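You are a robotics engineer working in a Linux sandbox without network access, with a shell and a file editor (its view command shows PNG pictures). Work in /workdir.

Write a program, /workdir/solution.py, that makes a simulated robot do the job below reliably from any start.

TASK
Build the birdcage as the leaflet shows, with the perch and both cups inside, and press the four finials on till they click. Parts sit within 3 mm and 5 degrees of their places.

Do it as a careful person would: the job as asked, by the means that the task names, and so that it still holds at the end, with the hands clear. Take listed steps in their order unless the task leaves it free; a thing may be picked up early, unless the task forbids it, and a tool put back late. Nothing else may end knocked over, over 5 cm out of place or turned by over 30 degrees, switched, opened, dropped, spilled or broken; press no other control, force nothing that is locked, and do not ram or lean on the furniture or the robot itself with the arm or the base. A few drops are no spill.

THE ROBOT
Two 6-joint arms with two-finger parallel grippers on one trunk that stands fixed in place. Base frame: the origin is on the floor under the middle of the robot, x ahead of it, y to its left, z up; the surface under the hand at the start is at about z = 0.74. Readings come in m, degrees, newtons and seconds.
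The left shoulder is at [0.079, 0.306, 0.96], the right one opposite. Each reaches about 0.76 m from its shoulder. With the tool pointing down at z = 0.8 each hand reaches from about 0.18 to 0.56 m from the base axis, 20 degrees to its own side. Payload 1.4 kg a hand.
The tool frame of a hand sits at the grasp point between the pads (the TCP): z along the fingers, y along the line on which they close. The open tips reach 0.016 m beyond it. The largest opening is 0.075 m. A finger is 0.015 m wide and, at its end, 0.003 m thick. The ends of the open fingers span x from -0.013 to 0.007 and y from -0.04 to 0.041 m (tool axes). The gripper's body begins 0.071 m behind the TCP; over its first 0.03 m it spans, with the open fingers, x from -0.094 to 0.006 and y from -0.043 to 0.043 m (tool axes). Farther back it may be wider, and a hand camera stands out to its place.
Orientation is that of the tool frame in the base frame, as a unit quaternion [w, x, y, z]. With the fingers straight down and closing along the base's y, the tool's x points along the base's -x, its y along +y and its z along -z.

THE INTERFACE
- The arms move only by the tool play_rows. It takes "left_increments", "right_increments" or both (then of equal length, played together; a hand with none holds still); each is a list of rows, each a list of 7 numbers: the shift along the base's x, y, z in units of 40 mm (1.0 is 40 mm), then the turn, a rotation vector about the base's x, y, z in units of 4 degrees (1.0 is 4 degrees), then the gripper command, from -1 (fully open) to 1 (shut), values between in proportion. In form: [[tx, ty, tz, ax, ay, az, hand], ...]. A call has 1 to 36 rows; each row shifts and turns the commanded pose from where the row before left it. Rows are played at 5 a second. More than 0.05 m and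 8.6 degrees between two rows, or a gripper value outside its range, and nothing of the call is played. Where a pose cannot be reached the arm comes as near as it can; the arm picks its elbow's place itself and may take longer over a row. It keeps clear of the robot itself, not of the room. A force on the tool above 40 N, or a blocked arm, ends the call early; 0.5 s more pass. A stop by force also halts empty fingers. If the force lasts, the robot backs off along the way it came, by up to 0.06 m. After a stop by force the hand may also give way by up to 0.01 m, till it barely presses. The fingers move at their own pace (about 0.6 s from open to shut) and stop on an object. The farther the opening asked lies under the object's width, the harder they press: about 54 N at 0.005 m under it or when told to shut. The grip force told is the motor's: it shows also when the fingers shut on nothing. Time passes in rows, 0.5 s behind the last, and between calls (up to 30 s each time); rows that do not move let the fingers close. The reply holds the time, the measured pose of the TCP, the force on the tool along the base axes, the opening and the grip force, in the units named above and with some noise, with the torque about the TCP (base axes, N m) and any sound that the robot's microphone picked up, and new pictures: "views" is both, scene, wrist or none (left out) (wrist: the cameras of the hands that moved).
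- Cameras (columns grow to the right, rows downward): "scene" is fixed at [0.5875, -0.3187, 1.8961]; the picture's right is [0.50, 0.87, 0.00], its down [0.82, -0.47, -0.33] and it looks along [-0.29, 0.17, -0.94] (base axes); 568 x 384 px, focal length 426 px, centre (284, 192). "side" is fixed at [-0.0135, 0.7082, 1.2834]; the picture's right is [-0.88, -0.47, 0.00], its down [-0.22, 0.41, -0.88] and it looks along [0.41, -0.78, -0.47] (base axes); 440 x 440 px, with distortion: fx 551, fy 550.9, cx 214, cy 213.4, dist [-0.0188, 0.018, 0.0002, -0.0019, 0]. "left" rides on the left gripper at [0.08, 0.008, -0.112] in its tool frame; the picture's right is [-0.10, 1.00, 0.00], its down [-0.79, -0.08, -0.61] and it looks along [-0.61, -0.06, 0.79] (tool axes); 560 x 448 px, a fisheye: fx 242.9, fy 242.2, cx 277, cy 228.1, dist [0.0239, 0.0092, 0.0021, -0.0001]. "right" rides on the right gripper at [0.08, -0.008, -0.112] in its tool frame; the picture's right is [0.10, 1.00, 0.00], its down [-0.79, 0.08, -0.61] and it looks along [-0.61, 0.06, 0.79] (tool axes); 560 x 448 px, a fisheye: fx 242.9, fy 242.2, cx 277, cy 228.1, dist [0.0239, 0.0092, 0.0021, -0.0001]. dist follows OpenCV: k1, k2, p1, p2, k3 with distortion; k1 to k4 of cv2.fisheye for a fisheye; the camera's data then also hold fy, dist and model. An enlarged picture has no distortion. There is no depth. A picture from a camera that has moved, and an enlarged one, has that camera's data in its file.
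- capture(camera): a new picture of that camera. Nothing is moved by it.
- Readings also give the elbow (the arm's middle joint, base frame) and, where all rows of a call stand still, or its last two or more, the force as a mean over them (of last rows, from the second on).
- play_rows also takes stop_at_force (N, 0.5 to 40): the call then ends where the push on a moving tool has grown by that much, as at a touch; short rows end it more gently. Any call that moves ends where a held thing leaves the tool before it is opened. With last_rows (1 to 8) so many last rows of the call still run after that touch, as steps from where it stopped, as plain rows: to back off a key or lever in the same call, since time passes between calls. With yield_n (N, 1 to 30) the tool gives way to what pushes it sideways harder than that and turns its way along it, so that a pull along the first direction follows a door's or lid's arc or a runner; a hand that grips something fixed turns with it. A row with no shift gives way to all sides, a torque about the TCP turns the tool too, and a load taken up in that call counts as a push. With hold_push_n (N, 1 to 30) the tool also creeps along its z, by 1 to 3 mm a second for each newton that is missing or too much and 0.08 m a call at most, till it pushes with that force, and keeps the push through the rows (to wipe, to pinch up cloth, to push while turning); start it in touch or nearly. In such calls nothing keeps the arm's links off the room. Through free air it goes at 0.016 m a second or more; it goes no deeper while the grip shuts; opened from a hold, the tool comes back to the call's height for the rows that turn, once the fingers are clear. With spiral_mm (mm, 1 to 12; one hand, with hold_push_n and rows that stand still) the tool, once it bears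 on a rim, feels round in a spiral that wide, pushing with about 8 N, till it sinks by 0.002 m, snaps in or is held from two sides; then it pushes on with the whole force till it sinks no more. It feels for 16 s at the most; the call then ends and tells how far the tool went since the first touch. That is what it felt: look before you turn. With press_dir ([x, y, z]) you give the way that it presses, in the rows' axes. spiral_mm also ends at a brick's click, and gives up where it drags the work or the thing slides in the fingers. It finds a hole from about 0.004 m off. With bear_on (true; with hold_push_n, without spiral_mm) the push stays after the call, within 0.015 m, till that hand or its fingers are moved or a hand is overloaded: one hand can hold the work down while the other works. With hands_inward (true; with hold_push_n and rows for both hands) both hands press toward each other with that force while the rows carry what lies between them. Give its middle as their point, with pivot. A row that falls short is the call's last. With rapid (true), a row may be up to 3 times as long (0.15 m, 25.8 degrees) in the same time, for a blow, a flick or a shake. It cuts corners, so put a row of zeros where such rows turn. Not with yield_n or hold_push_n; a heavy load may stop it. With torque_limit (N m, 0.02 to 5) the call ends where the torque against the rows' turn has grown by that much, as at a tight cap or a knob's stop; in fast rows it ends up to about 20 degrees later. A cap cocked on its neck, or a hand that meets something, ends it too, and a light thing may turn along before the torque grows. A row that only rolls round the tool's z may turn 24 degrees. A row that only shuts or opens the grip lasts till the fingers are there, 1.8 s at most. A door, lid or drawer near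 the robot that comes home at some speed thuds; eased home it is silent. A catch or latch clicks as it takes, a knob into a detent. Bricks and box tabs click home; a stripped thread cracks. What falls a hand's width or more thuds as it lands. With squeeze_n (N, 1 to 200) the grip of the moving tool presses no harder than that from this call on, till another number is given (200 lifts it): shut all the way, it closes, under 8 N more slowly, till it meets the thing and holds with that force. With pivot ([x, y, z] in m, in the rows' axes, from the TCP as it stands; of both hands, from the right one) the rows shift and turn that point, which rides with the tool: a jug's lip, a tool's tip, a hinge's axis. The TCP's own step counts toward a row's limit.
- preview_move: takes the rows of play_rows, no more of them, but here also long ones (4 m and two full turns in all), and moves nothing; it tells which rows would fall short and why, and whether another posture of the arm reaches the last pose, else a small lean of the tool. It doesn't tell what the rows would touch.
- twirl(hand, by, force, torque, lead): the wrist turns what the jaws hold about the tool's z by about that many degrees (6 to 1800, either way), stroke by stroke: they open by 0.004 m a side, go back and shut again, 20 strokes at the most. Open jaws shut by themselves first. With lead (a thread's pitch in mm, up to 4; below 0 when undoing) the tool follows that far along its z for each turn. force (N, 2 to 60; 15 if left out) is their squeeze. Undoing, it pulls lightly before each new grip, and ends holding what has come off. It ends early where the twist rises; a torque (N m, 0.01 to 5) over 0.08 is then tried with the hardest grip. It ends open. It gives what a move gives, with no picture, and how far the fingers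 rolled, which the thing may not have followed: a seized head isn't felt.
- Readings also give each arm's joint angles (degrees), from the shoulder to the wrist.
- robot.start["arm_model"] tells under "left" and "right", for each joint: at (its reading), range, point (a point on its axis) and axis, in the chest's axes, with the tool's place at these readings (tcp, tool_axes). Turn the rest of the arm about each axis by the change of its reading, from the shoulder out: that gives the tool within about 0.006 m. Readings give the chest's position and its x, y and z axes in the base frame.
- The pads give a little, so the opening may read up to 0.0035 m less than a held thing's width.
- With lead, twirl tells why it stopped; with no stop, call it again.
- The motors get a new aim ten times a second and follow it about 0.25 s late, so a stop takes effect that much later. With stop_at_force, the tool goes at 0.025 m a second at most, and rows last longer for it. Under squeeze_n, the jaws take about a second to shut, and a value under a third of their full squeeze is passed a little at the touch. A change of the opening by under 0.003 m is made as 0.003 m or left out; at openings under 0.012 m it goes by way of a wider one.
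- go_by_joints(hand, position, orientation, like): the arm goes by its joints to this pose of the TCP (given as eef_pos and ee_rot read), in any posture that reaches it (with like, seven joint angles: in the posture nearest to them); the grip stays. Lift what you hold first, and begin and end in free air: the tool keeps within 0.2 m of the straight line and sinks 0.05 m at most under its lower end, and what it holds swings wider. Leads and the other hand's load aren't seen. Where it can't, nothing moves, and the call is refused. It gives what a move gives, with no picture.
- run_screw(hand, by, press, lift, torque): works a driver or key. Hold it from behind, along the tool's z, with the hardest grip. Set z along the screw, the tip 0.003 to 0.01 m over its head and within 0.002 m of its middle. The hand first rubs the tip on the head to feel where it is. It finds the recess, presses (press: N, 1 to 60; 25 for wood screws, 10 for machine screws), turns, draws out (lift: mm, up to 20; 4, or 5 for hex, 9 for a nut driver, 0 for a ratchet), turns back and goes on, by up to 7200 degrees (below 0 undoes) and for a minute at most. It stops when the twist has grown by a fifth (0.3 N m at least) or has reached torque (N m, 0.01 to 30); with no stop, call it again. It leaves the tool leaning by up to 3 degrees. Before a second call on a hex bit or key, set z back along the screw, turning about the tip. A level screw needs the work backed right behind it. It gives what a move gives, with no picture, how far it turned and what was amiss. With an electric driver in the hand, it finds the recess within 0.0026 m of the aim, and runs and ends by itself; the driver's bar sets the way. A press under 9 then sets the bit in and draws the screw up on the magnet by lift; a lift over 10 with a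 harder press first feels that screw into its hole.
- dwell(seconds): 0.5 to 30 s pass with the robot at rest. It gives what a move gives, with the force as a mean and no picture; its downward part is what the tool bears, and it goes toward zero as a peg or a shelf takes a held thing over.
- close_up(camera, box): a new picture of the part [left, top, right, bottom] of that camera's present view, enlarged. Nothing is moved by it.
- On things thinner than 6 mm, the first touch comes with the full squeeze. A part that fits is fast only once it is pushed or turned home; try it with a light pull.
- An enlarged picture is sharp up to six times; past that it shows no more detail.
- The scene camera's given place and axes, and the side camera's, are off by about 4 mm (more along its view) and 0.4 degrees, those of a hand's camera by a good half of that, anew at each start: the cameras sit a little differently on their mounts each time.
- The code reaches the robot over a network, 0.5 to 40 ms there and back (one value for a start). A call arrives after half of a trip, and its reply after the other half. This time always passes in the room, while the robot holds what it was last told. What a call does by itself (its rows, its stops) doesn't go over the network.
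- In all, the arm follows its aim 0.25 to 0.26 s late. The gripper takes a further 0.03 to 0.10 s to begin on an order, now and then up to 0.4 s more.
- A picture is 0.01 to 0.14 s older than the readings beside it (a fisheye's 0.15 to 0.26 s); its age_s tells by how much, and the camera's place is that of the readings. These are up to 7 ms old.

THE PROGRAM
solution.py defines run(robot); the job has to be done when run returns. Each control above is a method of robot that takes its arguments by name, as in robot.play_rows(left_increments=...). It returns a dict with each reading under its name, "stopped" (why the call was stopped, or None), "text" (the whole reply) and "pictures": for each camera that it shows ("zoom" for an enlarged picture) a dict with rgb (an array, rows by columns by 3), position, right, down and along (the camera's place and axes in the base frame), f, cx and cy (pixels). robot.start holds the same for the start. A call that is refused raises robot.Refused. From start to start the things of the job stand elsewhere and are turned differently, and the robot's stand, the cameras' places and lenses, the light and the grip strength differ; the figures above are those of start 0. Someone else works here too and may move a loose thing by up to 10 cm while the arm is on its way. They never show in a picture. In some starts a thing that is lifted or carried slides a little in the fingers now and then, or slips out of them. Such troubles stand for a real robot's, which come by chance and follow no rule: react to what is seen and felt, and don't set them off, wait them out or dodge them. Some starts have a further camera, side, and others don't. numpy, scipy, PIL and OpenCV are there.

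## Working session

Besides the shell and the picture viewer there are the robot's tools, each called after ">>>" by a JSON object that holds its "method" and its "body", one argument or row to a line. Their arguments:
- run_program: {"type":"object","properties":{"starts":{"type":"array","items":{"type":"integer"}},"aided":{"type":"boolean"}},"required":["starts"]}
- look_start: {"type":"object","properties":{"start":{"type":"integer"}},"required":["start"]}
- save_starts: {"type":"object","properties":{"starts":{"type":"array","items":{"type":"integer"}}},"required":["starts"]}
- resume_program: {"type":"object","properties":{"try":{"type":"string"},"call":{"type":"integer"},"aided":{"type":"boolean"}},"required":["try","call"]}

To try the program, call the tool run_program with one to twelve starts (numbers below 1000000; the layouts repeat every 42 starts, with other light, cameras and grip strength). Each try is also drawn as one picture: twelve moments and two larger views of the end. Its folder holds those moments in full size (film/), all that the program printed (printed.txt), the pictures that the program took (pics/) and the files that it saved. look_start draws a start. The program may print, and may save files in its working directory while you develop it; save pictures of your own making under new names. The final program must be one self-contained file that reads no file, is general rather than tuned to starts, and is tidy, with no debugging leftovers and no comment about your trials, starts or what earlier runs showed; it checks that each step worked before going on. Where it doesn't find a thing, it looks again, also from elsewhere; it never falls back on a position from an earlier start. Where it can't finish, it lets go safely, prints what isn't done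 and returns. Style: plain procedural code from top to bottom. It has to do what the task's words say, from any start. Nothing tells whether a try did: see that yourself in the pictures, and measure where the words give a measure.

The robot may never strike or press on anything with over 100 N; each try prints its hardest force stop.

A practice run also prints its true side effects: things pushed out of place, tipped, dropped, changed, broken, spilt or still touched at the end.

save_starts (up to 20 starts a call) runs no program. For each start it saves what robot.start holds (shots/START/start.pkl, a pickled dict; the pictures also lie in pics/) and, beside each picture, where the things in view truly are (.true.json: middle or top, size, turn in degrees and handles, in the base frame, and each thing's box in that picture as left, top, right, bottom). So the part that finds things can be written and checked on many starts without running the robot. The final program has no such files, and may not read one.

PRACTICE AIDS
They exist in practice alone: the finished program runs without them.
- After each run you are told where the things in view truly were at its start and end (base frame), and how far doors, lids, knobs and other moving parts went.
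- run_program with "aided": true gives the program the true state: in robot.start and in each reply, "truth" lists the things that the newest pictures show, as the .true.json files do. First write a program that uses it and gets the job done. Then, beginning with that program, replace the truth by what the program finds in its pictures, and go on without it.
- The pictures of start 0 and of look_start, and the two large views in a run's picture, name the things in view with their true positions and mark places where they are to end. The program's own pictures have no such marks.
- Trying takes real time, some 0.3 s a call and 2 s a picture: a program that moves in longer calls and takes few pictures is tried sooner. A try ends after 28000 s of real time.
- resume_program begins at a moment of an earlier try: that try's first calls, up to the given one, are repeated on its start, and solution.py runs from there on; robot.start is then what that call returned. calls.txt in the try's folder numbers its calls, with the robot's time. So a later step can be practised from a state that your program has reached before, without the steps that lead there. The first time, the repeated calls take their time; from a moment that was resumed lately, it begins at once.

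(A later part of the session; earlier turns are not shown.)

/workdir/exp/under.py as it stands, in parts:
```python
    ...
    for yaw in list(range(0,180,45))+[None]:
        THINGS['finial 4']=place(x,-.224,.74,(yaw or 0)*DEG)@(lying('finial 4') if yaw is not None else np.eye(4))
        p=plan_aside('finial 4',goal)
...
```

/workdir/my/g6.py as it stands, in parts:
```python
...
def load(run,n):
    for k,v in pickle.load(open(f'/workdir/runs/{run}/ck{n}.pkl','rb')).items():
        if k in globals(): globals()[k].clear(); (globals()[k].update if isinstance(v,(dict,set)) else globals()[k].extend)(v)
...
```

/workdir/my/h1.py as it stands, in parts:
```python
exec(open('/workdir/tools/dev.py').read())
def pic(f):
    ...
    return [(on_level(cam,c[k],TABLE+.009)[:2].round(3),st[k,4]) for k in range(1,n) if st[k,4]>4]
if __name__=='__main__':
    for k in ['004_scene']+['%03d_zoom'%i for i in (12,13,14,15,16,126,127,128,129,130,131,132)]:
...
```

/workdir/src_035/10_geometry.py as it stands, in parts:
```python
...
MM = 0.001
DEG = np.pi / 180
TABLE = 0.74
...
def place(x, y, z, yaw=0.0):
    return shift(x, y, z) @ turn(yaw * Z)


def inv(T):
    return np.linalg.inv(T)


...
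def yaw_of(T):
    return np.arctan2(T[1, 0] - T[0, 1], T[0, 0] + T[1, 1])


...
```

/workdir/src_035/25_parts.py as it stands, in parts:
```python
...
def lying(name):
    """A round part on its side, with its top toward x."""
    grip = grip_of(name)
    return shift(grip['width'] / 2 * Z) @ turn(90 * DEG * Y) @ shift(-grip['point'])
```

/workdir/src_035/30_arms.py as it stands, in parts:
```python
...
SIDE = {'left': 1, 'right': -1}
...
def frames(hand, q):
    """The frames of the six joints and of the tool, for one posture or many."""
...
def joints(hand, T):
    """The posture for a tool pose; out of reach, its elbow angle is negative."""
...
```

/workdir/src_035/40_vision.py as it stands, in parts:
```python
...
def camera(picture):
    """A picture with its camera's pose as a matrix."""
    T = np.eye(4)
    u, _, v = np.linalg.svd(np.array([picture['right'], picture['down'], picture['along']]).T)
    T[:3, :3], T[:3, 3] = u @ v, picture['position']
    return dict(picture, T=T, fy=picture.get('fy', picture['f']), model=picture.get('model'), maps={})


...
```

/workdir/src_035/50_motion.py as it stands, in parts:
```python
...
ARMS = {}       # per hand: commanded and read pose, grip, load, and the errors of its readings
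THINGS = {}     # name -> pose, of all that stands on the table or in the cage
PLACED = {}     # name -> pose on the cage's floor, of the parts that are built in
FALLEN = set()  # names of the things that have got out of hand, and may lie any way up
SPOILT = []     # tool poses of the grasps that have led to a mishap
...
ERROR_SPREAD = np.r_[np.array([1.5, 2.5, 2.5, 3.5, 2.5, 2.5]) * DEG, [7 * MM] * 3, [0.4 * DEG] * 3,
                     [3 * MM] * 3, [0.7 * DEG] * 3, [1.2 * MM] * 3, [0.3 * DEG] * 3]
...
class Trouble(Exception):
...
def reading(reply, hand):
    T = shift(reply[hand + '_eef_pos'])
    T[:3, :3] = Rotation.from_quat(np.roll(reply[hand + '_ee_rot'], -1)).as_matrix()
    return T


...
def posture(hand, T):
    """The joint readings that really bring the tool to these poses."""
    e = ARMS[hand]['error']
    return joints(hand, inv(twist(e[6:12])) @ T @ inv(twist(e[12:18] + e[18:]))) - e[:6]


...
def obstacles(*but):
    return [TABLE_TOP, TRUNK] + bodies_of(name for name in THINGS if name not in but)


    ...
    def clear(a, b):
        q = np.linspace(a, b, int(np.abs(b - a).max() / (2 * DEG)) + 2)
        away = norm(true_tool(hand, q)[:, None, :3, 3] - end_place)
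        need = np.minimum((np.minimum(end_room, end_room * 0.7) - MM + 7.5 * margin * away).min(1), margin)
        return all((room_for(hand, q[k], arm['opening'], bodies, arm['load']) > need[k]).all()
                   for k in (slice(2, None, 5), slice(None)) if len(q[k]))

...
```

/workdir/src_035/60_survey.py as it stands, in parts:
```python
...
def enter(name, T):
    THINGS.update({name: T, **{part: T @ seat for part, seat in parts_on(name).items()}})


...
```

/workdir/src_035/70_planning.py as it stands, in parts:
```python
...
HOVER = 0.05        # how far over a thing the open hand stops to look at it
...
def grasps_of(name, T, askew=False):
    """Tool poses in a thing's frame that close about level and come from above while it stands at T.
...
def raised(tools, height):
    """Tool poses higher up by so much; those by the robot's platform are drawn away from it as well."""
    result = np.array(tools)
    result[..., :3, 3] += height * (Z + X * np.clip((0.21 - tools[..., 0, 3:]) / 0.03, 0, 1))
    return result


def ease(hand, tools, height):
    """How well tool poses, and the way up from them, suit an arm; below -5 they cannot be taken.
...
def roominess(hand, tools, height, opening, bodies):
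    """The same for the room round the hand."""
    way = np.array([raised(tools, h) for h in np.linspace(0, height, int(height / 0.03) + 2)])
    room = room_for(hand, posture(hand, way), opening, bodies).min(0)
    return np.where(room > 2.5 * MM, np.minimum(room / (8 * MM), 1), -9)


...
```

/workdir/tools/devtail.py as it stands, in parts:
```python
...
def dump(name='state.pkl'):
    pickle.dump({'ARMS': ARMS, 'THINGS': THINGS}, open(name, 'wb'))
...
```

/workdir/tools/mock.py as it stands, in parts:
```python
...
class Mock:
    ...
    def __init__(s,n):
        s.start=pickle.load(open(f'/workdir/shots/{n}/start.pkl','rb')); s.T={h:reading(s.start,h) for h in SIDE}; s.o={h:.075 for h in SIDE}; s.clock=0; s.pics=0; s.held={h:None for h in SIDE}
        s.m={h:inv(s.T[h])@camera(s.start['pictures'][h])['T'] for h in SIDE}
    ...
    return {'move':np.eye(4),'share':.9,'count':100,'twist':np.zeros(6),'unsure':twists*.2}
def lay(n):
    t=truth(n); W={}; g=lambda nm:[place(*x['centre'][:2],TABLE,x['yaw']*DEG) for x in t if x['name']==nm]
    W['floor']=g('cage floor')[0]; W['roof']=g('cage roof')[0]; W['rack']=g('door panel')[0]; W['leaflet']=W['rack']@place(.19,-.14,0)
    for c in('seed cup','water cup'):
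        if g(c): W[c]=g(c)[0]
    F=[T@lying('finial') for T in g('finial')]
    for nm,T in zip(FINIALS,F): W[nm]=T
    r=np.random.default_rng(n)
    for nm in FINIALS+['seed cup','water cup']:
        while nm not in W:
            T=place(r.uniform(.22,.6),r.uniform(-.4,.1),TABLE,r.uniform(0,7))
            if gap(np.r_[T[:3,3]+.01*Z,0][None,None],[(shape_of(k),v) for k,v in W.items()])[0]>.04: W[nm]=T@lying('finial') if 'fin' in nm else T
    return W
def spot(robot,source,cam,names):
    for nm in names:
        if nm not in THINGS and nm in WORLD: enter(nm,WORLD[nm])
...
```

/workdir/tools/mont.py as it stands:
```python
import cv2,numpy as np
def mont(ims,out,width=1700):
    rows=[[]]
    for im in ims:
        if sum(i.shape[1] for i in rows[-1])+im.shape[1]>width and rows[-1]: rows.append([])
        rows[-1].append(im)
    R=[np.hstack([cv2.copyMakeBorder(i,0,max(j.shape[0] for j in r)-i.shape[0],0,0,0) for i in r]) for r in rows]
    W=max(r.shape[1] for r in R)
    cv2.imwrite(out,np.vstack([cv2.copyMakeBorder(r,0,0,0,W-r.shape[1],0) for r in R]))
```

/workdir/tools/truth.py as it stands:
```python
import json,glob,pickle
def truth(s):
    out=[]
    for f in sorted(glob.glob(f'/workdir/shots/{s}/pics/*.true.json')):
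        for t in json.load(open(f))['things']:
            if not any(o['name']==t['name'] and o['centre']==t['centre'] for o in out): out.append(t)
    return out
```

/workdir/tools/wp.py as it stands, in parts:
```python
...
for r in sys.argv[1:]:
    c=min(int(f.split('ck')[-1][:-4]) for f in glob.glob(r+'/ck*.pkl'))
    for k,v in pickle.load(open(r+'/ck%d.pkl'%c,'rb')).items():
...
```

```bash
cd /workdir && cat src/60_survey.py src/64_survey.py src/55_looking.py
```

```text
# ---------------------------------------------------------------- finding things from above

WORK_AREA = ((0.16, 0.76), (-0.8, 0.62))      # in x and in y


def landing(cam, points, height, bases):
    """The spots on the table, or on top of one of the bases, that show at these points from this height over them."""
    pixels = project(cam, points)
    spots = on_level(cam, pixels, TABLE + height)
    for part, T in sorted(bodies_of(bases), key=lambda body: body[1][2, 3]):
        low, high = part['blocks'][0]
        higher = on_level(cam, pixels, T[2, 3] + high[2] + height)
        local = apply(inv(T), higher)
        spots = np.where(((local > low) & (local < high))[..., :2].all(-1, keepdims=True), higher, spots)
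    return spots - height * Z


def covered(cam, points, bases=()):
    """Which points are out of the picture, or show behind or in front of a known thing other than the bases."""
    beyond = landing(cam, points, 2 * MM, bases) + 2 * MM * Z
    screens = [PLATFORM] + bodies_of(THINGS) + cam['screens']
    far = norm(points - cam['T'][:3, 3]) > cam.get('range', np.inf)
    return far | ~in_frame(cam, project(cam, points)) | hidden(cam['T'][:3, 3], beyond, screens)


def scan(cam, bodies, yaws, count, bases):
    """The likeliest few places for bodies that are given in a frame standing on the table."""
    size = norm(corners_of(bodies)[:, :2]).max()
    cell, grain = (0.11, 0.005) if size > 0.05 else (0.05, 0.002)
    colours = np.unique(np.hstack([part['edges'][:, 12] for part, _ in bodies])).astype(int)
    fits = np.max([colour_map(cam, COLOURS[c]) for c in colours], 0)
    coloured = on_level(cam, np.argwhere(fits > 0.3)[:, ::-1], TABLE + 0.01)[:, :2]
    shifts = np.array(list(itertools.product(np.arange(-0.55 * cell, 0.55 * cell, grain), repeat=2)))
    found = []
    for middle in itertools.product(*(np.arange(low, high, cell) + cell / 2 for low, high in WORK_AREA)):
        if (np.abs(coloured - middle).max(1) < cell / 2 + size / 4).sum() < (100 if size > 0.05 else 2):
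            continue
        spots = np.c_[shifts + middle, np.full(len(shifts), TABLE + 0.008)]
        free = shifts[~covered(cam, spots, bases)]
        level = int(np.clip(np.log2(grain * cam['f'] / norm(spots[0] - cam['T'][:3, 3])) + 0.6, 0, 3))
        for yaw in yaws if len(free) else []:
            moved = [(part, place(*middle, TABLE, yaw) @ T) for part, T in bodies]
            e = expected_edges(cam, moved, [], np.eye(6)[:2])
            pick = RNG.permutation(len(e['pixels']))[:200]
            if len(pick) > 20:
                score = match(cam, e, pick, free, level) / (len(pick) + 30)
                found.append((score.max(), *(free[score.argmax()] + middle), yaw))
    best = []
    for _, x, y, yaw in sorted(found, reverse=True):
        if len(best) < count and all(np.hypot(x - T[0, 3], y - T[1, 3]) > min(size, 0.04) for T in best):
            best.append(place(x, y, TABLE, yaw))
    return best


def overlap(cam, part, T):
    """How well a body's silhouette and the patch of its colour round it cover each other, from 0 to 1."""
    hull = cv2.convexHull((project(cam, corners_of([(part, T)])) * 16).astype(np.int32))
    inside = cv2.fillConvexPoly(np.zeros(cam['rgb'].shape[:2], np.float32), hull, 1, shift=4)
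    size = int(np.sqrt(inside.sum()) / 3) * 2 + 1
    seen = colour_map(cam, COLOURS[int(part['edges'][0, 12])]) * cv2.dilate(inside, np.ones((size, size)))
    return np.minimum(seen, inside).sum() / (np.maximum(seen, inside).sum() + 1)


def examine(robot, source, cam, guess, variants, favour=0.0):
    """Fit each variant of a thing to a close-up round a guess: the best one's share, index and place."""
    bodies = [[(part, guess @ T) for part, T in variant] for variant in variants]
    zoom = enlarged(robot, source, cam, corners_of(sum(bodies, [])))
    size = norm(corners_of(variants[0])[:, :2]).max()
    ahead = unit(guess[:3, 3] - cam['T'][:3, 3])
    twists = np.vstack([freedom(guess, (4, 4, 0), (0, 0, min(0.3 / size, 20))), np.r_[ahead * 6 * MM, 0, 0, 0]])
    fits = [fit([zoom], variant, twists, [PLATFORM] + bodies_of(THINGS)) for variant in bodies]
    covers = [overlap(zoom, variant[0][0], f['move'] @ variant[0][1]) for f, variant in zip(fits, bodies)]
    k = int(np.argmax(np.array([f['share'] for f in fits]) + 2.5 * np.array(covers) + favour))
    T = fits[k]['move'] @ guess
    T = place(*on_level(cam, project(cam, T[:3, 3]), guess[2, 3]), yaw_of(T))
    return max(fits[k]['share'] * min(fits[k]['count'] / 40, 1), covers[k] - 0.3), k, T


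def rests_of(name):
    """The ways a loose thing may lie on the table: the yaws to scan, and the poses to tell apart up close."""
    if name in FINIALS or name in CUPS and name in FALLEN:
        return np.arange(0, 360, 45), [turn(a * DEG * Z) @ lying(name) for a in range(0, 360, 60)] + [np.eye(4)]
    yaws = {'floor': np.arange(0, 180, 8), 'roof': np.arange(0, 180, 8), 'leaflet': np.arange(-15, 16, 5)}
    return yaws.get(name, [0]), [np.eye(4)] + [turn(np.pi * Z)] * (name == 'floor')


def parts_on(name):
    return {'rack': {part: IN_RACK[part] for part in racked()}, 'floor': PLACED}.get(name, {})


def enter(name, T):
    THINGS.update({name: T, **{part: T @ seat for part, seat in parts_on(name).items()}})


def spot(robot, source, cam, names):
    """Look for things of one kind in a picture, and enter those that are found."""
    names = [name for name in names if name not in [*THINGS, *PLACED, *in_hand()]]
    if not names:
        return
    yaws, rests = rests_of(names[0])
    variants = [[(shape_of(name), rest @ T) for name, T in {names[0]: np.eye(4), **parts_on(names[0])}.items()]
                for rest in rests]
    bases = [base for base in ('floor', 'rack', 'roof') if base in THINGS and FALLEN & {*names} & {*CUPS, *FINIALS}]
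    alike = bodies_of(name for name in [*FINIALS, 'door panel'] if name in THINGS and names[0] in FINIALS)
    doubtful = []
    for guess in scan(cam, variants[0], np.array(yaws) * DEG, len(names) + 3, bases):
        point = guess[:3, 3] + 0.008 * Z
        if names and not covered(cam, point[None], bases)[0]:
            guess[:3, 3] = landing(cam, point, 0.008, bases)
            share, k, T = examine(robot, source, cam, guess, variants)
            if hidden(cam['T'][:3, 3], T[None, :3, 3] + 0.008 * Z, alike, 8 * MM)[0]:
                continue
            if share > 0.55 and vacant(T):
                enter(names.pop(0), T @ rests[k])
            elif share > 0.35 and not any(norm((tried - T)[:2, 3]) < 0.025 for tried in SPOILT):
                doubtful.append((share, T, rests[k]))
    for _, T, rest in sorted(doubtful, key=lambda d: -d[0]):
        if names and vacant(T):
            enter(names.pop(0), T @ rest)


def vacant(T):
    """Whether no known thing takes up this spot."""
    return gap(carried(T, np.array([[0, 0, 0.008, 0.0]])), bodies_of(THINGS)) > 3 * MM


def from_above(robot):
    for hand in ARMS:
        park(robot, hand)
    cam = camera(robot.capture(camera='scene')['pictures']['scene'])
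    return dict(cam, screens=arm_bodies('left') + arm_bodies('right'))


def spot_all(robot, source, cam):
    for names in (['floor'], ['roof'], ['leaflet'], ['rack'], ['water cup'], FINIALS, ['seed cup']):
        spot(robot, source, cam, names)


def in_hand():
    return [arm['load'][0] for arm in ARMS.values() if arm['load']]


def racked():
    """The parts that ought to stand in the rack."""
    return [name for name in IN_RACK if name not in [*PLACED, *FALLEN, *in_hand()]]


def tumbled():
    """The parts of the rack that have got out of hand and are still to be fitted."""
    return [name for name in IN_RACK if name in FALLEN and name not in PLACED]


def missing():
    return [name for name in ['floor', 'rack', 'roof', *IN_RACK, *CUPS, *FINIALS] if name not in [*THINGS, *in_hand()]]


def footing(name, T):
    """The level frame under a thing at this pose, on the table or on whatever it has landed on."""
    level = corners_of([(shape_of(name), T)])[:, 2].min()
    return place(*apply(T, grip_of(name)['point'])[:2], level if level > TABLE + 6 * MM else TABLE, yaw_of(T))


def loose():
    return [name for name in ['roof', *CUPS, *FINIALS] if name in THINGS and name not in PLACED
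            and (name in FALLEN or footing(name, THINGS[name])[2, 3] == TABLE)]


def forget_moved(robot, cam):
    """Forget the loose things that a picture from above no longer shows at their places."""
    for name in loose():
        T = THINGS.pop(name)
        guess = footing(name, T)
        if covered(cam, guess[None, :3, 3] + 0.008 * Z)[0] \
                or examine(robot, 'scene', cam, guess, [[(shape_of(name), inv(guess) @ T)]])[0] > 0.4:
            THINGS[name] = T


def search_by_hand(robot, above):
    """Look for what is missing with the hands' cameras, above all where the picture from above is blind."""
    spots = np.array([(*spot, TABLE + 0.008) for spot in itertools.product(*(np.arange(*s, 0.02) for s in WORK_AREA))])
    blind, screens = spots[covered(above, spots)], [PLATFORM] + bodies_of(THINGS)
    for x, y in itertools.product((0.28, 0.45, 0.6), (-0.15, -0.45, 0.15)):
        hand = 'left' if y > 0 else 'right'
        options = viewpoints(hand, (x, y, TABLE), (0.22, 0.3), 0.045) if missing() and not ARMS[hand]['load'] else []
        if len(options):
            near = blind[norm(blind[:, :2] - (x, y)) < 0.2]
            lenses = (true_tool(hand, options) @ ARMS[hand]['mount'])[:, :3, 3]
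            unseen = np.array([hidden(lens, near, screens).sum() for lens in lenses])
            score = np.minimum(leeway(options), 0.5) - 0.02 * unseen + RNG.normal(size=len(options)) * 0.1
            park(robot, other(hand))
            travel(robot, hand, options[score.argmax()])
            spot_all(robot, hand, dict(snapshot(robot, hand), range=0.52))


# ---------------------------------------------------------------- taking stock

def survey(robot, anew=False):
    """Find whatever is not known, from above and failing that with the hands' cameras."""
    if not (missing() or anew):
        return
    above = from_above(robot)
    forget_moved(robot, above)
    spot_all(robot, 'scene', above)
    for name in [name for name in missing() if name in tumbled() and 'rack' in THINGS]:
        T = find_fallen(robot, above, name)     # where nothing has changed, it may have dropped back into its slot
        THINGS[name] = THINGS['rack'] @ IN_RACK[name] if T is None else T
    search_by_hand(robot, above)
    if missing():
        raise Trouble('nowhere to be seen: ' + ', '.join(missing()))


def wake(robot):
    for table in (THINGS, PLACED, FALLEN, SPOILT, BEFORE):
        table.clear()
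    for hand in SIDE:
        T = reading(robot.start, hand)
        ARMS[hand] = {'aim': T, 'grip': -1.0, 'load': None, 'heard': '', 'error': np.zeros(len(ERROR_SPREAD)),
                      'doubt': np.diag(ERROR_SPREAD ** 2), 'looked from': joints(hand, T)}
    take_readings(robot.start)
    for hand in SIDE:
        find_mount(hand, robot.start['pictures'][hand])


# ---------------------------------------------------------------- looking with a hand's camera

def enlarged(robot, name, cam, points):
    """A close-up of a camera's view that holds these points."""
    pixels = project(cam, points)
    rows, columns = cam['rgb'].shape[:2]
    aspect, least = (np.array([columns / rows, 1]), 26) if name == 'scene' else (np.ones(2), 42)
    half = min(max((np.ptp(pixels, axis=0) / aspect).max() / 2 + 6, least), rows / 2.7) * aspect
    middle = np.clip((pixels.min(0) + pixels.max(0)) / 2, half, [columns, rows] - half)
    reply = robot.close_up(camera=name, box=[int(v) for v in (*(middle - half), *(middle + half))])
    return dict(camera(reply['pictures']['zoom']), T=cam['T'], screens=cam['screens'])


def corners_of(bodies):
    return np.vstack([apply(T, s['corners']) for part, T in bodies for s in part['solids']])


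def mount(hand, cams):
    """Give pictures of a hand the camera's true place, and the fingers and other arm as screens."""
    arm, tool = ARMS[hand], true_tool(hand)
    fingers = dict(finger_shape(arm['opening'] / MM / 2), blur=1.5 * MM)
    for cam in cams:
        cam.update(T=tool @ arm['mount'], screens=[(fingers, tool)] + arm_bodies(other(hand)))
    return cams


def snapshot(robot, hand):
    cam = camera(robot.capture(camera=hand)['pictures'][hand])
    ARMS[hand]['read'] = cam['T'] @ inv(ARMS[hand]['told mount'])
    return mount(hand, [cam])[0]


def find_mount(hand, picture):
    """Where a hand's camera really sits, from the open fingers in its picture."""
    arm, cam = ARMS[hand], camera(picture)
    arm['told mount'] = cam['T'] = inv(arm['read']) @ cam['T']
    fits = [fit([cam], [(finger_shape(37.45), np.eye(4))], freedom(cam['T'], [2.5] * 3, [0.25] * 3)) for _ in range(3)]
    arm['mount'] = inv(max(fits, key=lambda f: f['share'])['move']) @ cam['T']


def error_slopes(hand):
    """The twist of the true tool for a unit of each error."""
    e, back = ARMS[hand]['error'], inv(true_tool(hand))
    moves = [true_tool(hand, error=e + 1e-6 * step) @ back for step in np.eye(len(e))]
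    return np.array([np.r_[T[:3, 3], T[2, 1], T[0, 2], T[1, 0]] for T in moves]).T / 1e-6


def forget_nearby(hand):
    """What was learnt about the error nearby fades as the arm moves on."""
    arm, q = ARMS[hand], joints(hand, ARMS[hand]['read'])
    keep = np.r_[np.ones(18), [np.exp(-norm(q - arm['looked from']) - 0.01)] * 6]
    arm['error'] = arm['error'] * keep
    arm['doubt'] = arm['doubt'] * np.outer(keep, keep) + np.diag((1 - keep ** 2) * ERROR_SPREAD ** 2)
    arm['looked from'] = q


def locate(hand, cams, names, slack, least=0.4):
    """Fit things to a hand's pictures, and share the correction between the arm's errors and their place.

    Slack is how far (mm) the things may have slid on the table, all together."""
    arm = ARMS[hand]
    forget_nearby(hand)
    mount(hand, cams)
    bodies, slopes = bodies_of(names), error_slopes(hand)
    middle = corners_of(bodies).mean(0)
    size = norm((corners_of(bodies) - middle)[:, :2]).max()
    own = freedom(shift(middle), (slack, slack, 0), (0, 0, min(slack * MM / size / DEG, 15)))
    spread = slopes @ arm['doubt'] @ slopes.T + own.T @ own
    twists = np.linalg.cholesky(spread).T
    screens = [PLATFORM] + bodies_of(name for name in THINGS if name not in names)
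    screens += load_bodies(hand) + load_bodies(other(hand))
    found = fit(cams, bodies, twists, screens)
    for scale in (1.6, 3, 2.2):
        wider = fit(cams, bodies, twists * scale, screens) if found['share'] < 0.6 else found
        found = wider if wider['share'] > found['share'] + 0.015 * scale else found
    if found['share'] < least:
        return False
    seen = np.linalg.solve(spread, found['twist'])
    slid = twist(own.T @ own @ seen)
    tool = slid @ inv(found['move']) @ true_tool(hand)
    gain = arm['doubt'] @ slopes.T @ inv(spread)
    arm['error'] = arm['error'] - arm['doubt'] @ slopes.T @ seen
    arm['doubt'] = arm['doubt'] - gain @ (spread - found['unsure'].T @ found['unsure']) @ gain.T
    for _ in range(2):
        rest = inv(true_tool(hand)) @ tool
        arm['error'][18:] += np.r_[rest[:3, 3], rotation_of(rest)]
    for name in names:
        THINGS[name] = slid @ THINGS[name]
    mount(hand, cams)
    return True


def viewpoints(hand, point, distances, room, tilts=(-15, 0, 15, 30, 45)):
    """Clear postures from which the hand looks at a point."""
    poses = [shift(point) @ pointing(yaw, tilt) @ shift(0, 0, -d) for yaw in np.arange(24) * 15 * DEG
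             for tilt in np.array(tilts) * DEG for d in distances]
    q = posture(hand, np.array(poses))
    q = q[leeway(q) > 10 * DEG]
    return q[room_for(hand, q, WIDEST, surroundings(hand)) > room] if len(q) else q


def calibrate(robot, hand, sights):
    """Learn an arm's errors by looking at things whose places are known, from postures far apart."""
    used = []
    for names, slack in sights:
        options = viewpoints(hand, corners_of(bodies_of(names)).mean(0), (0.15, 0.2, 0.25), 0.045)
        options = options[np.abs(options[:, 5]) < 75 * DEG]
        if len(options):
            apart = np.min([norm((options - q) * [1, 1, 1, 1, 1, 0.5]) for q in used], 0) if used else leeway(options)
            travel(robot, hand, options[apart.argmax()])
            if locate(hand, [snapshot(robot, hand)], names, slack):
                used.append(aimed(hand))
    if not used:
        lose('floor')
```

```bash
cd /workdir && cat > my/i1.py <<'EOF'
exec(open('/workdir/tools/dev.py').read())
src=open('/workdir/tools/mock.py').read()
exec(src[src.index('def lay(n)'):src.index('def spot(robot')])
def setup(n):
    for t in (THINGS,PLACED,FALLEN,SPOILT): t.clear()
    st=pickle.load(open(f'/workdir/shots/{n}/start.pkl','rb'))
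    for hand in SIDE:
        T = reading(st, hand)
        ARMS[hand] = {'aim': T, 'grip': -1.0, 'load': None, 'heard': '', 'error': np.zeros(len(ERROR_SPREAD)),'doubt': np.diag(ERROR_SPREAD ** 2), 'looked from': joints(hand, T),'read':T}
        ARMS[hand]['mount']=inv(T)@camera(st['pictures'][hand])['T']; ARMS[hand]['opening']=.075
    W=lay(n)
    for k,v in W.items(): enter(k,v)
if __name__=='__main__':
    setup(10)
    for k,v in THINGS.items(): print(k,v[:3,3].round(3),round(yaw_of(v)/DEG))
    name='finial 4'
    for x in (0.15,0.16,0.17,0.176,0.183,0.19,0.20):
      for askew in (0,0.011):
        row=[]
        for yaw in range(0,360,15):
            T=THINGS[name]=place(x,-0.175,TABLE,yaw*DEG)@lying(name)
            best=-9
            for hand in ARMS:
                g=grasps_of(name,T,askew); e=ease(hand,T@g,HOVER); g=g[e>-5]; e=e[e>-5]
                if len(g): best=max(best,(e+roominess(hand,T@g,HOVER,0.032+askew,obstacles())).max())
            row.append(best)
        print(x,askew,np.array(row).round(1))
EOF
python3 my/i1.py
```

```text
floor [0.319 0.04  0.74 ] -10
roof [ 0.535 -0.389  0.74 ] 172
rack [0.405 0.171 0.74 ] 0
door panel [0.405 0.171 0.746] 0
long panel [0.405 0.217 0.746] 0
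short panel 1 [0.405 0.263 0.746] 0
short panel 2 [0.405 0.309 0.746] 0
post 1 [0.387 0.369 0.762] -90
post 2 [0.387 0.421 0.762] -90
post 3 [0.443 0.369 0.762] -90
post 4 [0.443 0.421 0.762] -90
perch [0.3   0.385 0.762] 90
leaflet [0.595 0.031 0.74 ] 0
seed cup [ 0.57  -0.038  0.74 ] 12
water cup [ 0.499 -0.13   0.74 ] 119
finial 1 [ 0.265 -0.157  0.749] 43
finial 2 [ 0.376 -0.22   0.749] 160
finial 3 [ 0.351 -0.157  0.749] -91
finial 4 [0.491 0.019 0.749] 171
0.15 0 [-8.  -8.1 -8.  -8.  -8.  -8.  -8.  -8.  -8.  -8.  -8.  -8.  -8.  -8.1 -8.  -8.  -8.  -8.  -8.  -8.  -8.  -8.  -8.  -8. ]
0.15 0.011 [-8. -8. -8. -8. -8. -8. -8. -8. -8. -8. -8. -8. -8. -8. -8. -8. -8. -8. -8. -8. -8. -8. -8. -8.]
0.16 0 [-8.  -8.1 -8.1 -8.  -8.  -8.  -8.  -8.  -8.  -8.  -8.  -8.  -8.  -8.1 -8.1 -8.  -8.  -8.  -8.  -8.  -8.  -8.  -8.  -8. ]
0.16 0.011 [-8. -8. -8. -8. -8. -8. -8. -8. -8. -8. -8. -8. -8. -8. -8. -8. -8. -8. -8. -8. -8. -8. -8. -8.]
0.17 0 [-8.   0.7 -8.  -8.  -8.  -8.  -8.  -8.  -8.  -8.  -8.  -8.  -8.   0.7 -8.  -8.  -8.  -8.  -8.  -8.  -8.  -8.  -8.  -8. ]
0.17 0.011 [0.7 0.7 0.7 0.7 0.7 0.7 0.7 0.7 0.7 0.7 0.7 0.7 0.7 0.7 0.7 0.7 0.7 0.7 0.7 0.7 0.7 0.7 0.7 0.7]
0.176 0 [-8.   0.9 -8.   0.9 -8.  -8.  -8.  -8.  -8.  -8.  -8.  -8.  -8.   0.9 -8.   0.9 -8.  -8.  -8.  -8.  -8.  -8.  -8.  -8. ]
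0.176 0.011 [0.9 0.9 0.9 0.9 0.9 0.9 0.9 0.9 0.9 0.9 0.9 0.9 0.9 0.9 0.9 0.9 0.9 0.9 0.9 0.9 0.9 0.9 0.9 0.9]
0.183 0 [-8.   1.  -8.   1.1  0.6 -8.  -8.  -8.   0.6  1.   1.1 -8.  -8.   1.  -8.   1.1  0.6 -8.  -8.  -8.   0.6  1.   1.1 -8. ]
0.183 0.011 [1.1 1.1 1.1 1.1 1.1 1.1 1.1 1.1 1.1 1.1 1.1 1.1 1.1 1.1 1.1 1.1 1.1 1.1 1.1 1.1 1.1 1.1 1.1 1.1]
0.19 0 [-8.   1.3 -8.   1.1  1.2  0.8 -8.   0.8  1.1  1.1  1.1  0.9 -8.   1.3 -8.   1.1  1.2  0.8 -8.   0.8  1.1  1.1  1.1  0.9]
0.19 0.011 [1.3 1.3 1.3 1.3 1.3 1.3 1.3 1.3 1.3 1.3 1.3 1.3 1.3 1.3 1.3 1.3 1.3 1.3 1.3 1.3 1.3 1.3 1.3 1.3]
0.2 0 [1.1 1.3 1.5 1.4 1.7 1.3 1.3 1.3 1.3 1.3 1.3 1.3 1.1 1.3 1.5 1.4 1.7 1.3 1.3 1.3 1.3 1.3 1.3 1.3]
0.2 0.011 [1.5 1.5 1.5 1.5 1.5 1.5 1.5 1.5 1.5 1.5 1.5 1.5 1.5 1.5 1.5 1.5 1.5 1.5 1.5 1.5 1.5 1.5 1.5 1.5]
```

```bash
cd /workdir && cat > my/i2.py <<'EOF'
exec(open('/workdir/my/i1.py').read().replace("__name__=='__main__'","False"))
setup(10)
errs=[]
import re
for d in sorted(glob.glob('/workdir/runs/0[23]*_start*')):
    c=sorted(glob.glob(d+'/ck*.pkl'),key=lambda f:int(re.findall(r'ck(\d+)',f)[0]))
    if c:
        try: A=pickle.load(open(c[-1],'rb'))['ARMS']; errs.append((os.path.basename(d),{h:A[h]['error'] for h in A}))
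        except Exception as e: pass
pickle.dump(errs,open('/workdir/my/errs.pkl','wb'))
print(len(errs))
name='finial 4'
T=THINGS[name]=place(0.176,-0.175,TABLE,45*DEG)@lying(name)
for hand in ARMS:
    g=grasps_of(name,T,0.011); q=posture(hand,T@g); q2=posture(hand,raised(T@g,HOVER)); e=ease(hand,T@g,HOVER)
    ro=roominess(hand,T@g,HOVER,0.043,obstacles())
    k=np.argsort(-(e+ro))[:6]
    for i in k: print(hand,round(e[i],2),round(ro[i],2),(q[i]/DEG).round(),(q2[i]/DEG).round(),(T@g[i])[:3,2].round(2),(T@g[i])[:3,0].round(2))
for nm,E in errs:
    for h in E: ARMS[h]['error']=E[h]*np.r_[np.ones(18),np.zeros(6)]
    row=[]
    for x in (0.17,0.176,0.183,0.19):
        T=THINGS[name]=place(x,-0.175,TABLE,45*DEG)@lying(name)
        best=-9
        for hand in ARMS:
            g=grasps_of(name,T,0.011); e=ease(hand,T@g,HOVER); g=g[e>-5]; e=e[e>-5]
            if len(g): best=max(best,(e+roominess(hand,T@g,HOVER,0.043,obstacles())).max())
        row.append(best)
    q=posture('right',T@g[0]) if len(g) else 0
    print(nm,np.round(row,1),((frames('right',q)[-1]-T@g[0])[:3,3]/MM).round() if len(g) else '')
EOF
python3 my/i2.py
```

```text
53
left -9.0 1.0 [-59.  97. -84. 199. -41. -47.] [-56.  92. -95. 217. -39. -43.] [-0.77 -0.   -0.64] [-0.64 -0.    0.77]
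left -9.0 1.0 [-72.  87. -71. 173.  -5. -27.] [-67.  82. -82. 189.  -4. -22.] [-0.12  0.12 -0.98] [-0.7   0.7   0.17]
left -9.0 1.0 [-72.  88. -80. 185.  -7. -26.] [-67.  83. -91. 202.  -6. -21.] [-0.18  0.18 -0.97] [-0.68  0.68  0.26]
left -9.0 1.0 [-74.  87. -75. 178.  -2. -14.] [-69.  82. -85. 193.  -2.  -9.] [-0.09  0.15 -0.98] [-0.49  0.85  0.17]
left -9.0 1.0 [-69.  89. -80. 187. -12. -37.] [-64.  84. -92. 205. -11. -33.] [-0.3   0.17 -0.94] [-0.81  0.47  0.34]
left -9.0 1.0 [-70.  88. -73. 177.  -9. -39.] [-65.  83. -84. 194.  -9. -34.] [-0.22  0.13 -0.97] [-0.84  0.48  0.26]
right 0.34 0.6 [ 33.  45. 117.  51.  10.  15.] [ 29.  42. 106.  66.   8.  11.] [-0.55 -0.15 -0.82] [-0.79 -0.21  0.57]
right 0.97 -9.0 [ 47.  14. 148.  17.   0.   2.] [ 38.  10. 136.  34.   0.  -7.] [-0.  0. -1.] [-0.71 -0.71  0.  ]
right 0.97 -9.0 [ 50.  14. 149.  17.   0. -10.] [ 41.   9. 137.  34.   0. -19.] [-0.  0. -1.] [-0.5  -0.87  0.  ]
right 0.97 -9.0 [ 53.  14. 149.  17.   0. -22.] [ 43.   9. 138.  34.   0. -32.] [-0.  0. -1.] [-0.26 -0.97  0.  ]
right 0.97 -9.0 [ 41.  13. 150.  17.   0.  26.] [ 33.  10. 137.  34.   0.  18.] [-0.  0. -1.] [-0.97 -0.26  0.  ]
right 0.97 -9.0 [ 44.  14. 149.  17.   0.  14.] [ 36.  10. 136.  34.   0.   6.] [-0.  0. -1.] [-0.87 -0.5   0.  ]
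021_start36 [0.7 1.  1.1 1.3] [ 0. -6.  0.]
022_start102 [0.6 0.9 1.1 1.3] [ 5. -1. -0.]
022_start97 [0.8 0.9 1.1 1.1] [-4. -2. -5.]
022_start98 [0.6 0.9 1.1 1.3] [ 9. -0. -1.]
022_start99 [0.6 0.9 1.1 1.3] [9. 5. 2.]
023_start103 [-8.   0.8  1.   1.1] [ -1.   1. -14.]
023_start105 [-8.   0.8  1.   1.1] [ -1.   4. -13.]
023_start98 [0.6 0.9 1.1 1.3] [ 8. -1.  0.]
023_start99 [0.6 0.9 1.1 1.3] [8. 4. 2.]
024_start103 [-8.   0.8  1.   1.1] [ -2.   1. -14.]
024_start106 [0.6 0.8 1.1 1.3] [11.  9.  3.]
024_start107 [0.6 0.9 1.1 1.3] [ 5. -5.  1.]
024_start99 [0.6 0.9 1.1 1.3] [7. 5. 3.]
025_start112 [0.7 1.  1.1 1.3] [ 3. -3. -2.]
025_start113 [0.5 0.7 1.1 1.2] [7. 1. 8.]
025_start114 [0.8 0.9 1.1 1.1] [-3. -0. -5.]
026_start116 [0.7 1.  1.1 1.3] [ 6.  3. -5.]
026_start117 [0.8 0.9 1.1 1.1] [-5. -5. -5.]
026_start118 [0.8 0.9 1.1 1.1] [-4.  9. -4.]
026_start119 [0.5 0.7 1.1 1.2] [13. 14.  7.]
027_start121 [0.5 0.8 1.1 1.2] [5. 1. 8.]
027_start122 [0.7 0.9 1.  1.3] [-1.  2.  0.]
027_start123 [-8.   0.9  1.1  1.1] [  0.   7. -10.]
027_start124 [-8.   0.8  0.9  1.1] [-10.  -2.  -7.]
028_start125 [-8.  -8.  -1.3  0.9] [-18.   6. -10.]
028_start130 [0.8 0.9 1.  1.1] [-9.  6. -5.]
028_start140 [0.7 0.9 1.1 1.3] [ 5.  2. -2.]
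028_start151 [0.8 0.9 1.  1.1] [-4.  0. -7.]
029_start126 [0.5 0.8 1.1 1.2] [11. -4.  8.]
029_start127 [0.8 0.9 1.  1.1] [-8. -3. -3.]
029_start128 [0.5 0.7 1.1 1.2] [17. -0.  8.]
029_start182 [0.7 0.9 1.1 1.3] [ 5.  2. -1.]
030_start129 [0.8 0.9 1.1 1.1] [-4. 13. -5.]
030_start131 [0.7 0.9 1.1 1.3] [ 8. 17. -2.]
030_start132 [0.7 1.  1.1 1.3] [14. 10. -3.]
030_start133 [0.6 0.9 1.1 1.3] [7. 3. 2.]
031_start1 [0.7 0.9 1.1 1.3] [10.  9. -0.]
031_start13 [0.7 0.9 1.1 1.3] [-5.  5.  5.]
031_start2 [0.5 0.8 1.1 1.3] [ 4.  2. 10.]
031_start8 [0.6 0.8 1.1 1.3] [8. 8. 5.]
032_start10 [-8.   0.8  1.   1.1] [ -4.  -0. -11.]
032_start12 [0.6 0.8 1.1 1.3] [10.  3.  5.]
032_start2 [0.5 0.8 1.1 1.3] [ 6.  3. 10.]
032_start7 [0.7 0.9 1.1 1.3] [ 0. -3.  3.]
033_start12 [0.6 0.8 1.1 1.3] [9. 3. 4.]
034_start131 [0.7 0.9 1.1 1.3] [ 8. 11. -3.]
034_start17 [0.6 0.8 1.1 1.3] [10.  0.  4.]
034_start3 [0.7 0.9 1.1 1.3] [11.  8. -4.]
034_start9 [0.7 0.9 1.1 1.3] [-4. -4.  5.]
035_start13 [0.7 0.9 1.  1.1] [-5.  4. -5.]
035_start24 [0.6 0.8 1.1 1.3] [ 9. -1.  4.]
035_start31 [0.7 1.  1.  1.3] [ 4.  5. -6.]
035_start4 [0.7 1.  1.1 1.3] [ 6.  2. -3.]
```

```bash
cd /workdir && ls runs/036_start134/*.png runs/036_start134/film | head -30; cat tools/devtail.py | head -120; ls exp
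```

```text
runs/036_start134/film.png

runs/036_start134/film:
00_0s.png
01_54s.png
02_125s.png
03_211s.png
04_295s.png
05_443s.png
06_569s.png
07_745s.png
08_847s.png
09_997s.png
10_1141s.png
11_1392s.png
# ---- development recorder (never part of the final program)
import pickle, time, traceback, sys as _sys, os as _os
np.set_printoptions(precision=4, suppress=True, linewidth=220)
DEV = {'log': open('dev.txt', 'w'), 'n': 0, 'clock': 0, 'calls': 0, 'reply': None, 'moves': []}
def say(*a):
    print('%6.1f #%d' % (DEV['clock'], DEV['calls']), *a, file=DEV['log'], flush=True)
def off(A, B):
    return '%s %s' % (((A[:3, 3] - B[:3, 3]) / MM).round(1), (rotation_of(A @ inv(B)) / DEG).round(1))
class Rec:
    def __init__(s, r): s.r = r; s.start = r.start; s.Refused = r.Refused
    def __getattr__(s, k):
        def f(**kw):
            r = getattr(s.r, k)(**kw); DEV['calls'] += 1
            if 'clock' in r: DEV['clock'] = r['clock']; DEV['reply'] = r
            if r.get('truth'): DEV['truth'] = r['truth']
            t = r.get('text', '')
            extra = [l for l in t.split('\n') if l and not l.startswith(('clock', 'head pan', 'left_', 'right_', 'chest', 'stops so', 'left joints', 'right joints')) and k not in ('capture', 'close_up')]
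            if 'left_force' in r: DEV['moves'].append((DEV['calls'], {h: (ARMS[h]['aim'].copy(), reading(r, h), r[h + '_force'], r[h + '_torque']) for h in ARMS}))
            if r.get('stopped') or extra: say('!!', k, r.get('stopped'), extra)
            return r
        return f
_fit = fit
def fit(cams, bodies, twists, others=(), wide=True):
    f = _fit(cams, bodies, twists, others)
    DEV['n'] += 1
    DEV.setdefault('fits', {})[DEV['n']] = ([dict({k: v for k, v in c.items() if k not in ('rgb', 'maps')}, sum=int(c['rgb'][::4, ::4].sum())) for c in cams], list(bodies), twists, list(others), wide, f)
    moved = [(p, f['move'] @ T) for p, T in bodies]
    ims = []
    for cam in cams:
        im = cam['rgb'][..., ::-1].copy()
        e = expected_edges(cam, moved, list(others) + cam.get('screens', []), np.eye(6))
        if len(e['pixels']):
            o, c = measure(cam, e, 1.5)
            for p, oo, cc in zip(e['pixels'].round().astype(int), o, c):
                im[p[1], p[0]:p[0] + 1 + (cam['model'] != 'fisheye')] = im[p[1] + (cam['model'] != 'fisheye'), p[0]:p[0] + 1 + (cam['model'] != 'fisheye')] = (0, 255, 0) if abs(oo) < .9 and cc > .4 else (255, 0, 255)
        ims.append(cv2.copyMakeBorder(im, 0, 560 - im.shape[0], 0, 0, 0) if len(cams) > 1 else im)
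    cv2.imwrite('f%04d.jpg' % DEV['n'], np.hstack(ims), [1, 93, cv2.IMWRITE_JPEG_SAMPLING_FACTOR, cv2.IMWRITE_JPEG_SAMPLING_FACTOR_444])
    kind = [k for k, v in SHAPES.items() if v is bodies[0][0]]
    say('  fit %d %s<%s %s x%d share %.2f n %d' % (DEV['n'], _sys._getframe(1).f_code.co_name, _sys._getframe(2).f_code.co_name, kind, len(cams), f['share'], f['count']), off(moved[0][1], bodies[0][1]))
    return f
def dump(name='state.pkl'):
    pickle.dump({'ARMS': ARMS, 'THINGS': THINGS}, open(name, 'wb'))
def checkpoint(label=''):
    say('CHECKPOINT', label); NOTES['label'] = label
    pickle.dump({k: globals()[k] for k in ('ARMS', 'THINGS', 'PLACED', 'NOTES', 'FALLEN', 'SPOILT', 'BEFORE') if k in globals()}, open('ck%d.pkl' % DEV['calls'], 'wb'))
def restore():
    if 'SAVED' not in globals(): return False
    import base64
    DEV['calls'] = SAVED_AT
    for k, v in pickle.loads(base64.b64decode(SAVED)).items():
        globals()[k].clear(); (globals()[k].update if isinstance(v, (dict, set)) else globals()[k].extend)(v)
    return True
def show_things():
    for n, T in THINGS.items():
        if n not in IN_RACK: say(n, T[:3, 3].round(4), round(yaw_of(T) / DEG, 1))
_run = run
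def run(robot):
    t = time.process_time()
    try: _run(Rec(robot))
    except Exception:
        say(traceback.format_exc()); print(traceback.format_exc()[-250:] if 'Trouble' not in traceback.format_exc()[-200:] else traceback.format_exc().split('\n')[-2], end=' ')
    dump(); pickle.dump(DEV['moves'], open('moves.pkl', 'wb')); pickle.dump(DEV.get('fits'), open('fits.pkl', 'wb')); say('cpu', time.process_time() - t); print('clock', DEV['clock'], 'calls', DEV['calls'], 'cpu %.0f' % (time.process_time() - t))
def _short(v):
    if isinstance(v, dict) and 'grasp' in v:
        h = v['hand']; return '%s %s %.2f %s>%s' % (v['name'], h, v['score'], (posture(h, THINGS[v['name']] @ v['grasp']) / DEG).round() if v['name'] in THINGS else '', (posture(h, v['goal'] @ v['grasp']) / DEG).round())
    if isinstance(v, np.ndarray): return (v / MM).round(2) if v.ndim == 1 else '%s/%.0f' % ((v[:3, 3] / MM).round(), yaw_of(v) / DEG)
    if isinstance(v, float): return round(v / MM, 1)
    return v
def _log(name, before=None, after=None):
    f = globals()[name]
    def g(*a, **k):
        if before: before(*a)
        r = f(*a, **k)
        if after: after(r, *a)
        return r
    globals()[name] = g
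_st = lambda h, pose, point=(0, 0, 0): (((apply(load_pose(h), point) - apply(THINGS['floor'] @ pose, point)) / MM).round(1), (rotation_of(load_pose(h) @ inv(THINGS['floor'] @ pose)) / DEG).round(1), 'F', ARMS[h]['force'])
_log('take', lambda r, p: say('TAKE', _short(p), 'to', _short(p['goal'])), lambda _, r, p: say('held', ARMS[p['hand']]['opening'], ARMS[p['hand']]['force']))
_log('pull_floor', lambda r, p: say('PULL', p['hand'], p['way'], (posture(p['hand'], THINGS['floor'] @ p['hook']) / DEG).round()))
_log('work_place', None, lambda T: say('WORK', _short(T)))
_log('miss', None, lambda m, r, h, e, pose, point, post: say('miss', _short(m), post or '', *_st(h, pose, point)))
_log('feel_length', lambda r, h, pose, point: say('TOUCH', *_st(h, pose, point)))
_log('feel_in', None, lambda m, r, h, e, pose, point, post: say('IN', *_st(h, pose, point)))
_log('let_go', lambda r, h, T: say('LETGO', ARMS[h]['load'][0], off(load_pose(h), T), ARMS[h]['force']))
_log('check_seat', None, lambda ok, r, h, n: say('SITS', n))
_log('press_till_click', None, lambda c, r, h, s: say('CLICK True', 'height %.1f' % (height_over(h, s) / MM)))
_log('add_one', lambda r, names: checkpoint((names + ['none'])[0]))
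_log('lay_floor', lambda *a: checkpoint('lay'))
_log('learn_arms', lambda r: show_things())
_log('see_rest', None, lambda T, r, h, n, T0: say('REST', n, T is not None and (off(T, T0), 'lies' if T[2, 2] < .7 else 'stands')))
_cl = see_load
def see_load(hand, *a):
    g = ARMS[hand]['gripped']; _cl(hand, *a)
    if norm((ARMS[hand]['gripped'] - g)[:3, 3]) > 3 * MM: say('SLID', ARMS[hand]['load'][0], off(load_pose(hand), true_tool(hand) @ g))
_log('watch', None, lambda ok, r, h, s: say('WATCH', ok, (aimed(other(h)) / DEG).round(), 'eye', _short((inv(THINGS['floor'] @ s) @ true_tool(other(h)) @ ARMS[other(h)]['mount'])[:3, 3]).round()))
Trouble.__init__ = lambda s, m: say('TROUBLE', m)
_wake = wake
def wake(robot):
    if restore():
        for k in SKIP[:1 if NOTES['label'] == 'lay' else 3]: globals()[k] = lambda *a: None
    else: _wake(robot)
SKIP = ('learn_arms', 'lay_floor', 'work_place'); NOTES = {}
DROPS = globals().get('DROPS', {})      # name -> row of the next carry at which the fingers are opened (practice for the recovery)
_go = go
def go(robot, hand, path, step=0.035):
    arm = ARMS[hand]
    if arm['load'] and arm['load'][0] in DROPS and step == 0.03:
        name = arm['load'][0]; rows = paced(hand, [aimed(hand), *path], step)
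        if DROPS[name] >= len(rows) and norm(load_pose(hand)[:2, 3] - arm['plan']['goal'][:2, 3]) > .03 and norm((true_tool(hand, rows[-1]) @ arm['load'][1] - arm['plan']['goal'])[:2, 3]) > .01:
            DROPS[name] -= len(rows); return _go(robot, hand, path, step)
        k = min(DROPS.pop(name), len(rows) - 1)
        rows = np.vstack([rows, [rows[-1]] * 4])[:k + 3]; out = []
        for i, T in enumerate(frames(hand, rows)[-1]):
            out.append([*(T[:3, 3] - arm['aim'][:3, 3]) / 0.04, *rotation_of(T @ inv(arm['aim'])) / (4 * DEG), 1.0 if i < k else 1 - 2 * (grip_of(name)['width'] + .008) / WIDEST]); arm['aim'] = T
        say('DROP', name, k, _short(true_tool(hand, rows[k]) @ arm['load'][1]))
        take_readings(robot.play_rows(**{hand + '_increments': np.array(out).tolist()}))
        nudge(robot, hand, shift(0.02 * Z)); play(robot, hand, [aimed(hand)] * 3)
    _go(robot, hand, path, step)
_persist = persist
def persist(*a):
base0.py
calib.py
cupfit.py
drops.py
drops2.py
drops3.py
drops4.py
e1.py
e2.py
e3.py
fallen.py
falls.py
geo.py
kin.py
l109.py
lean.py
spots.py
under.py
under2.py
```

```bash
cd /workdir && python3 -c "
from PIL import Image
for s in (134,135,137):
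    im=Image.open(f'runs/036_start{s}/film.png'); print(im.size)
" ; cat tools/build.sh; cat exp/under2.py; sed -n 120,140p tools/devtail.py
```

```text
(1280, 1000)
(1280, 1000)
(1280, 1000)
#!/bin/bash
# build.sh -> final solution.py ; build.sh dev [exp.py [RUN CALL]] -> with recorder (experiment's run, checkpoint embedded)
cd /workdir
if [ "$1" = dev ]; then cat src/*.py $2 tools/devtail.py > solution.py
  if [ -n "$3" ]; then echo "SAVED_AT = $4; SAVED = '$(base64 -w0 runs/$3/ck$4.pkl)'" >> solution.py; fi
else cat src/*.py | python3 -c "import sys;print(sys.stdin.read().rstrip())" > solution.py; fi
python3 -c "import ast;ast.parse(open('/workdir/solution.py').read())"; wc -l solution.py
exec(open('/workdir/tools/dev.py').read())
ck=pickle.load(open('runs/024_start107/ck140.pkl','rb'))
for k,v in ck.items():
    if k in globals() and k!='NOTES':
        globals()[k].clear(); (globals()[k].update if isinstance(v,(dict,set)) else globals()[k].extend)(v)
del THINGS['finial 4']
print(ARMS['right']['error'][:6]/DEG, ARMS['right']['error'][6:9])
g=grip_of('finial 1')
for y in (-.224,-.05,-.38):
  for x in (.16,.15,.14,.13,.12,.11):
    P=[(yaw,t) for yaw in range(0,360,15) for t in range(-85,86,5)]
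    tools=np.array([shift(x,y,.749)@pointing(a*DEG,t*DEG)@shift(-g['pad']) for a,t in P])
    best=[]
    for hand in ARMS:
        way=np.array([raised(tools,h) for h in (0,.025,.05)])
        q=posture(hand,way); ok=leeway(q).min(0)>4*DEG
        room=room_for(hand,q,.043,obstacles()).min(0)
        tru=gap(carried(way,hand_balls(hand,.043)),[TRUNK]).min(0)
        best+=[(round(room[k]/MM,1),round(tru[k]/MM),hand[0],P[k]) for k in np.nonzero(ok)[0]]
    print(y,x,sorted(best,reverse=True)[:4])
def persist(*a):
    try: return _persist(*a)
    except Trouble: raise
    except Exception:
        say('CRASH', traceback.format_exc()); print('CRASH', traceback.format_exc()[-250:]); raise
_fp = free_path
def free_path(hand, goal, margin):
    t = time.process_time(); p = _fp(hand, goal, margin); DEV['pt'] = DEV.get('pt', 0) + time.process_time() - t
    if p:
        if ARMS[hand]['load'] or margin < .03: say('PATH', ARMS[hand]['load'] and ARMS[hand]['load'][0], margin, len(p), '%.1fs' % DEV['pt'], 'rows', sum(len(paced(hand, [a, b], .03)) for a, b in zip([aimed(hand)] + p, p)))
        DEV.setdefault('paths', []).append([DEV['calls'], hand, aimed(hand)] + p); pickle.dump(DEV['paths'], open('paths.pkl', 'wb')); DEV['pt'] = 0
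    return p

_log('find_fallen', None, lambda T, r, a, n: say('FOUND', n, T is not None and ((apply(T, middle_of(n)) / MM).round(), 'z', T[:3, 2].round(2), 'x', T[:3, 0].round(2))))
_log('see_fallen', None, lambda a, r, h, n, s: say('SEEN', n, 'turned %.1f' % (a / DEG), (apply(THINGS[n], middle_of(n)) / MM).round(1), 'z', THINGS[n][:3, 2].round(3), 'x', THINGS[n][:3, 0].round(2)))
def _truth(n):
    word = {'post': 'post', 'long panel': 'long plain'}.get(kind_of(n), kind_of(n))
    known = [corners_of(bodies_of([m])).mean(0) for m in THINGS if kind_of(m) == kind_of(n) and m != n] + [np.ones(3) * 9]
    return [(np.array(t['centre']) * 1000, t.get('yaw'), t.get('tilt')) for t in DEV.get('truth', []) if word in t['name'] and norm(np.array(known) - t['centre']).min() > .02]
_log('find_fallen', lambda r, a, n: (say('   TRUE', _truth(n)), cv2.imwrite('above%d.jpg' % DEV['calls'], a['rgb'][..., ::-1])))
_log('see_fallen', None, lambda a, r, h, n, s: say('   TRUE', _truth(n)))
```

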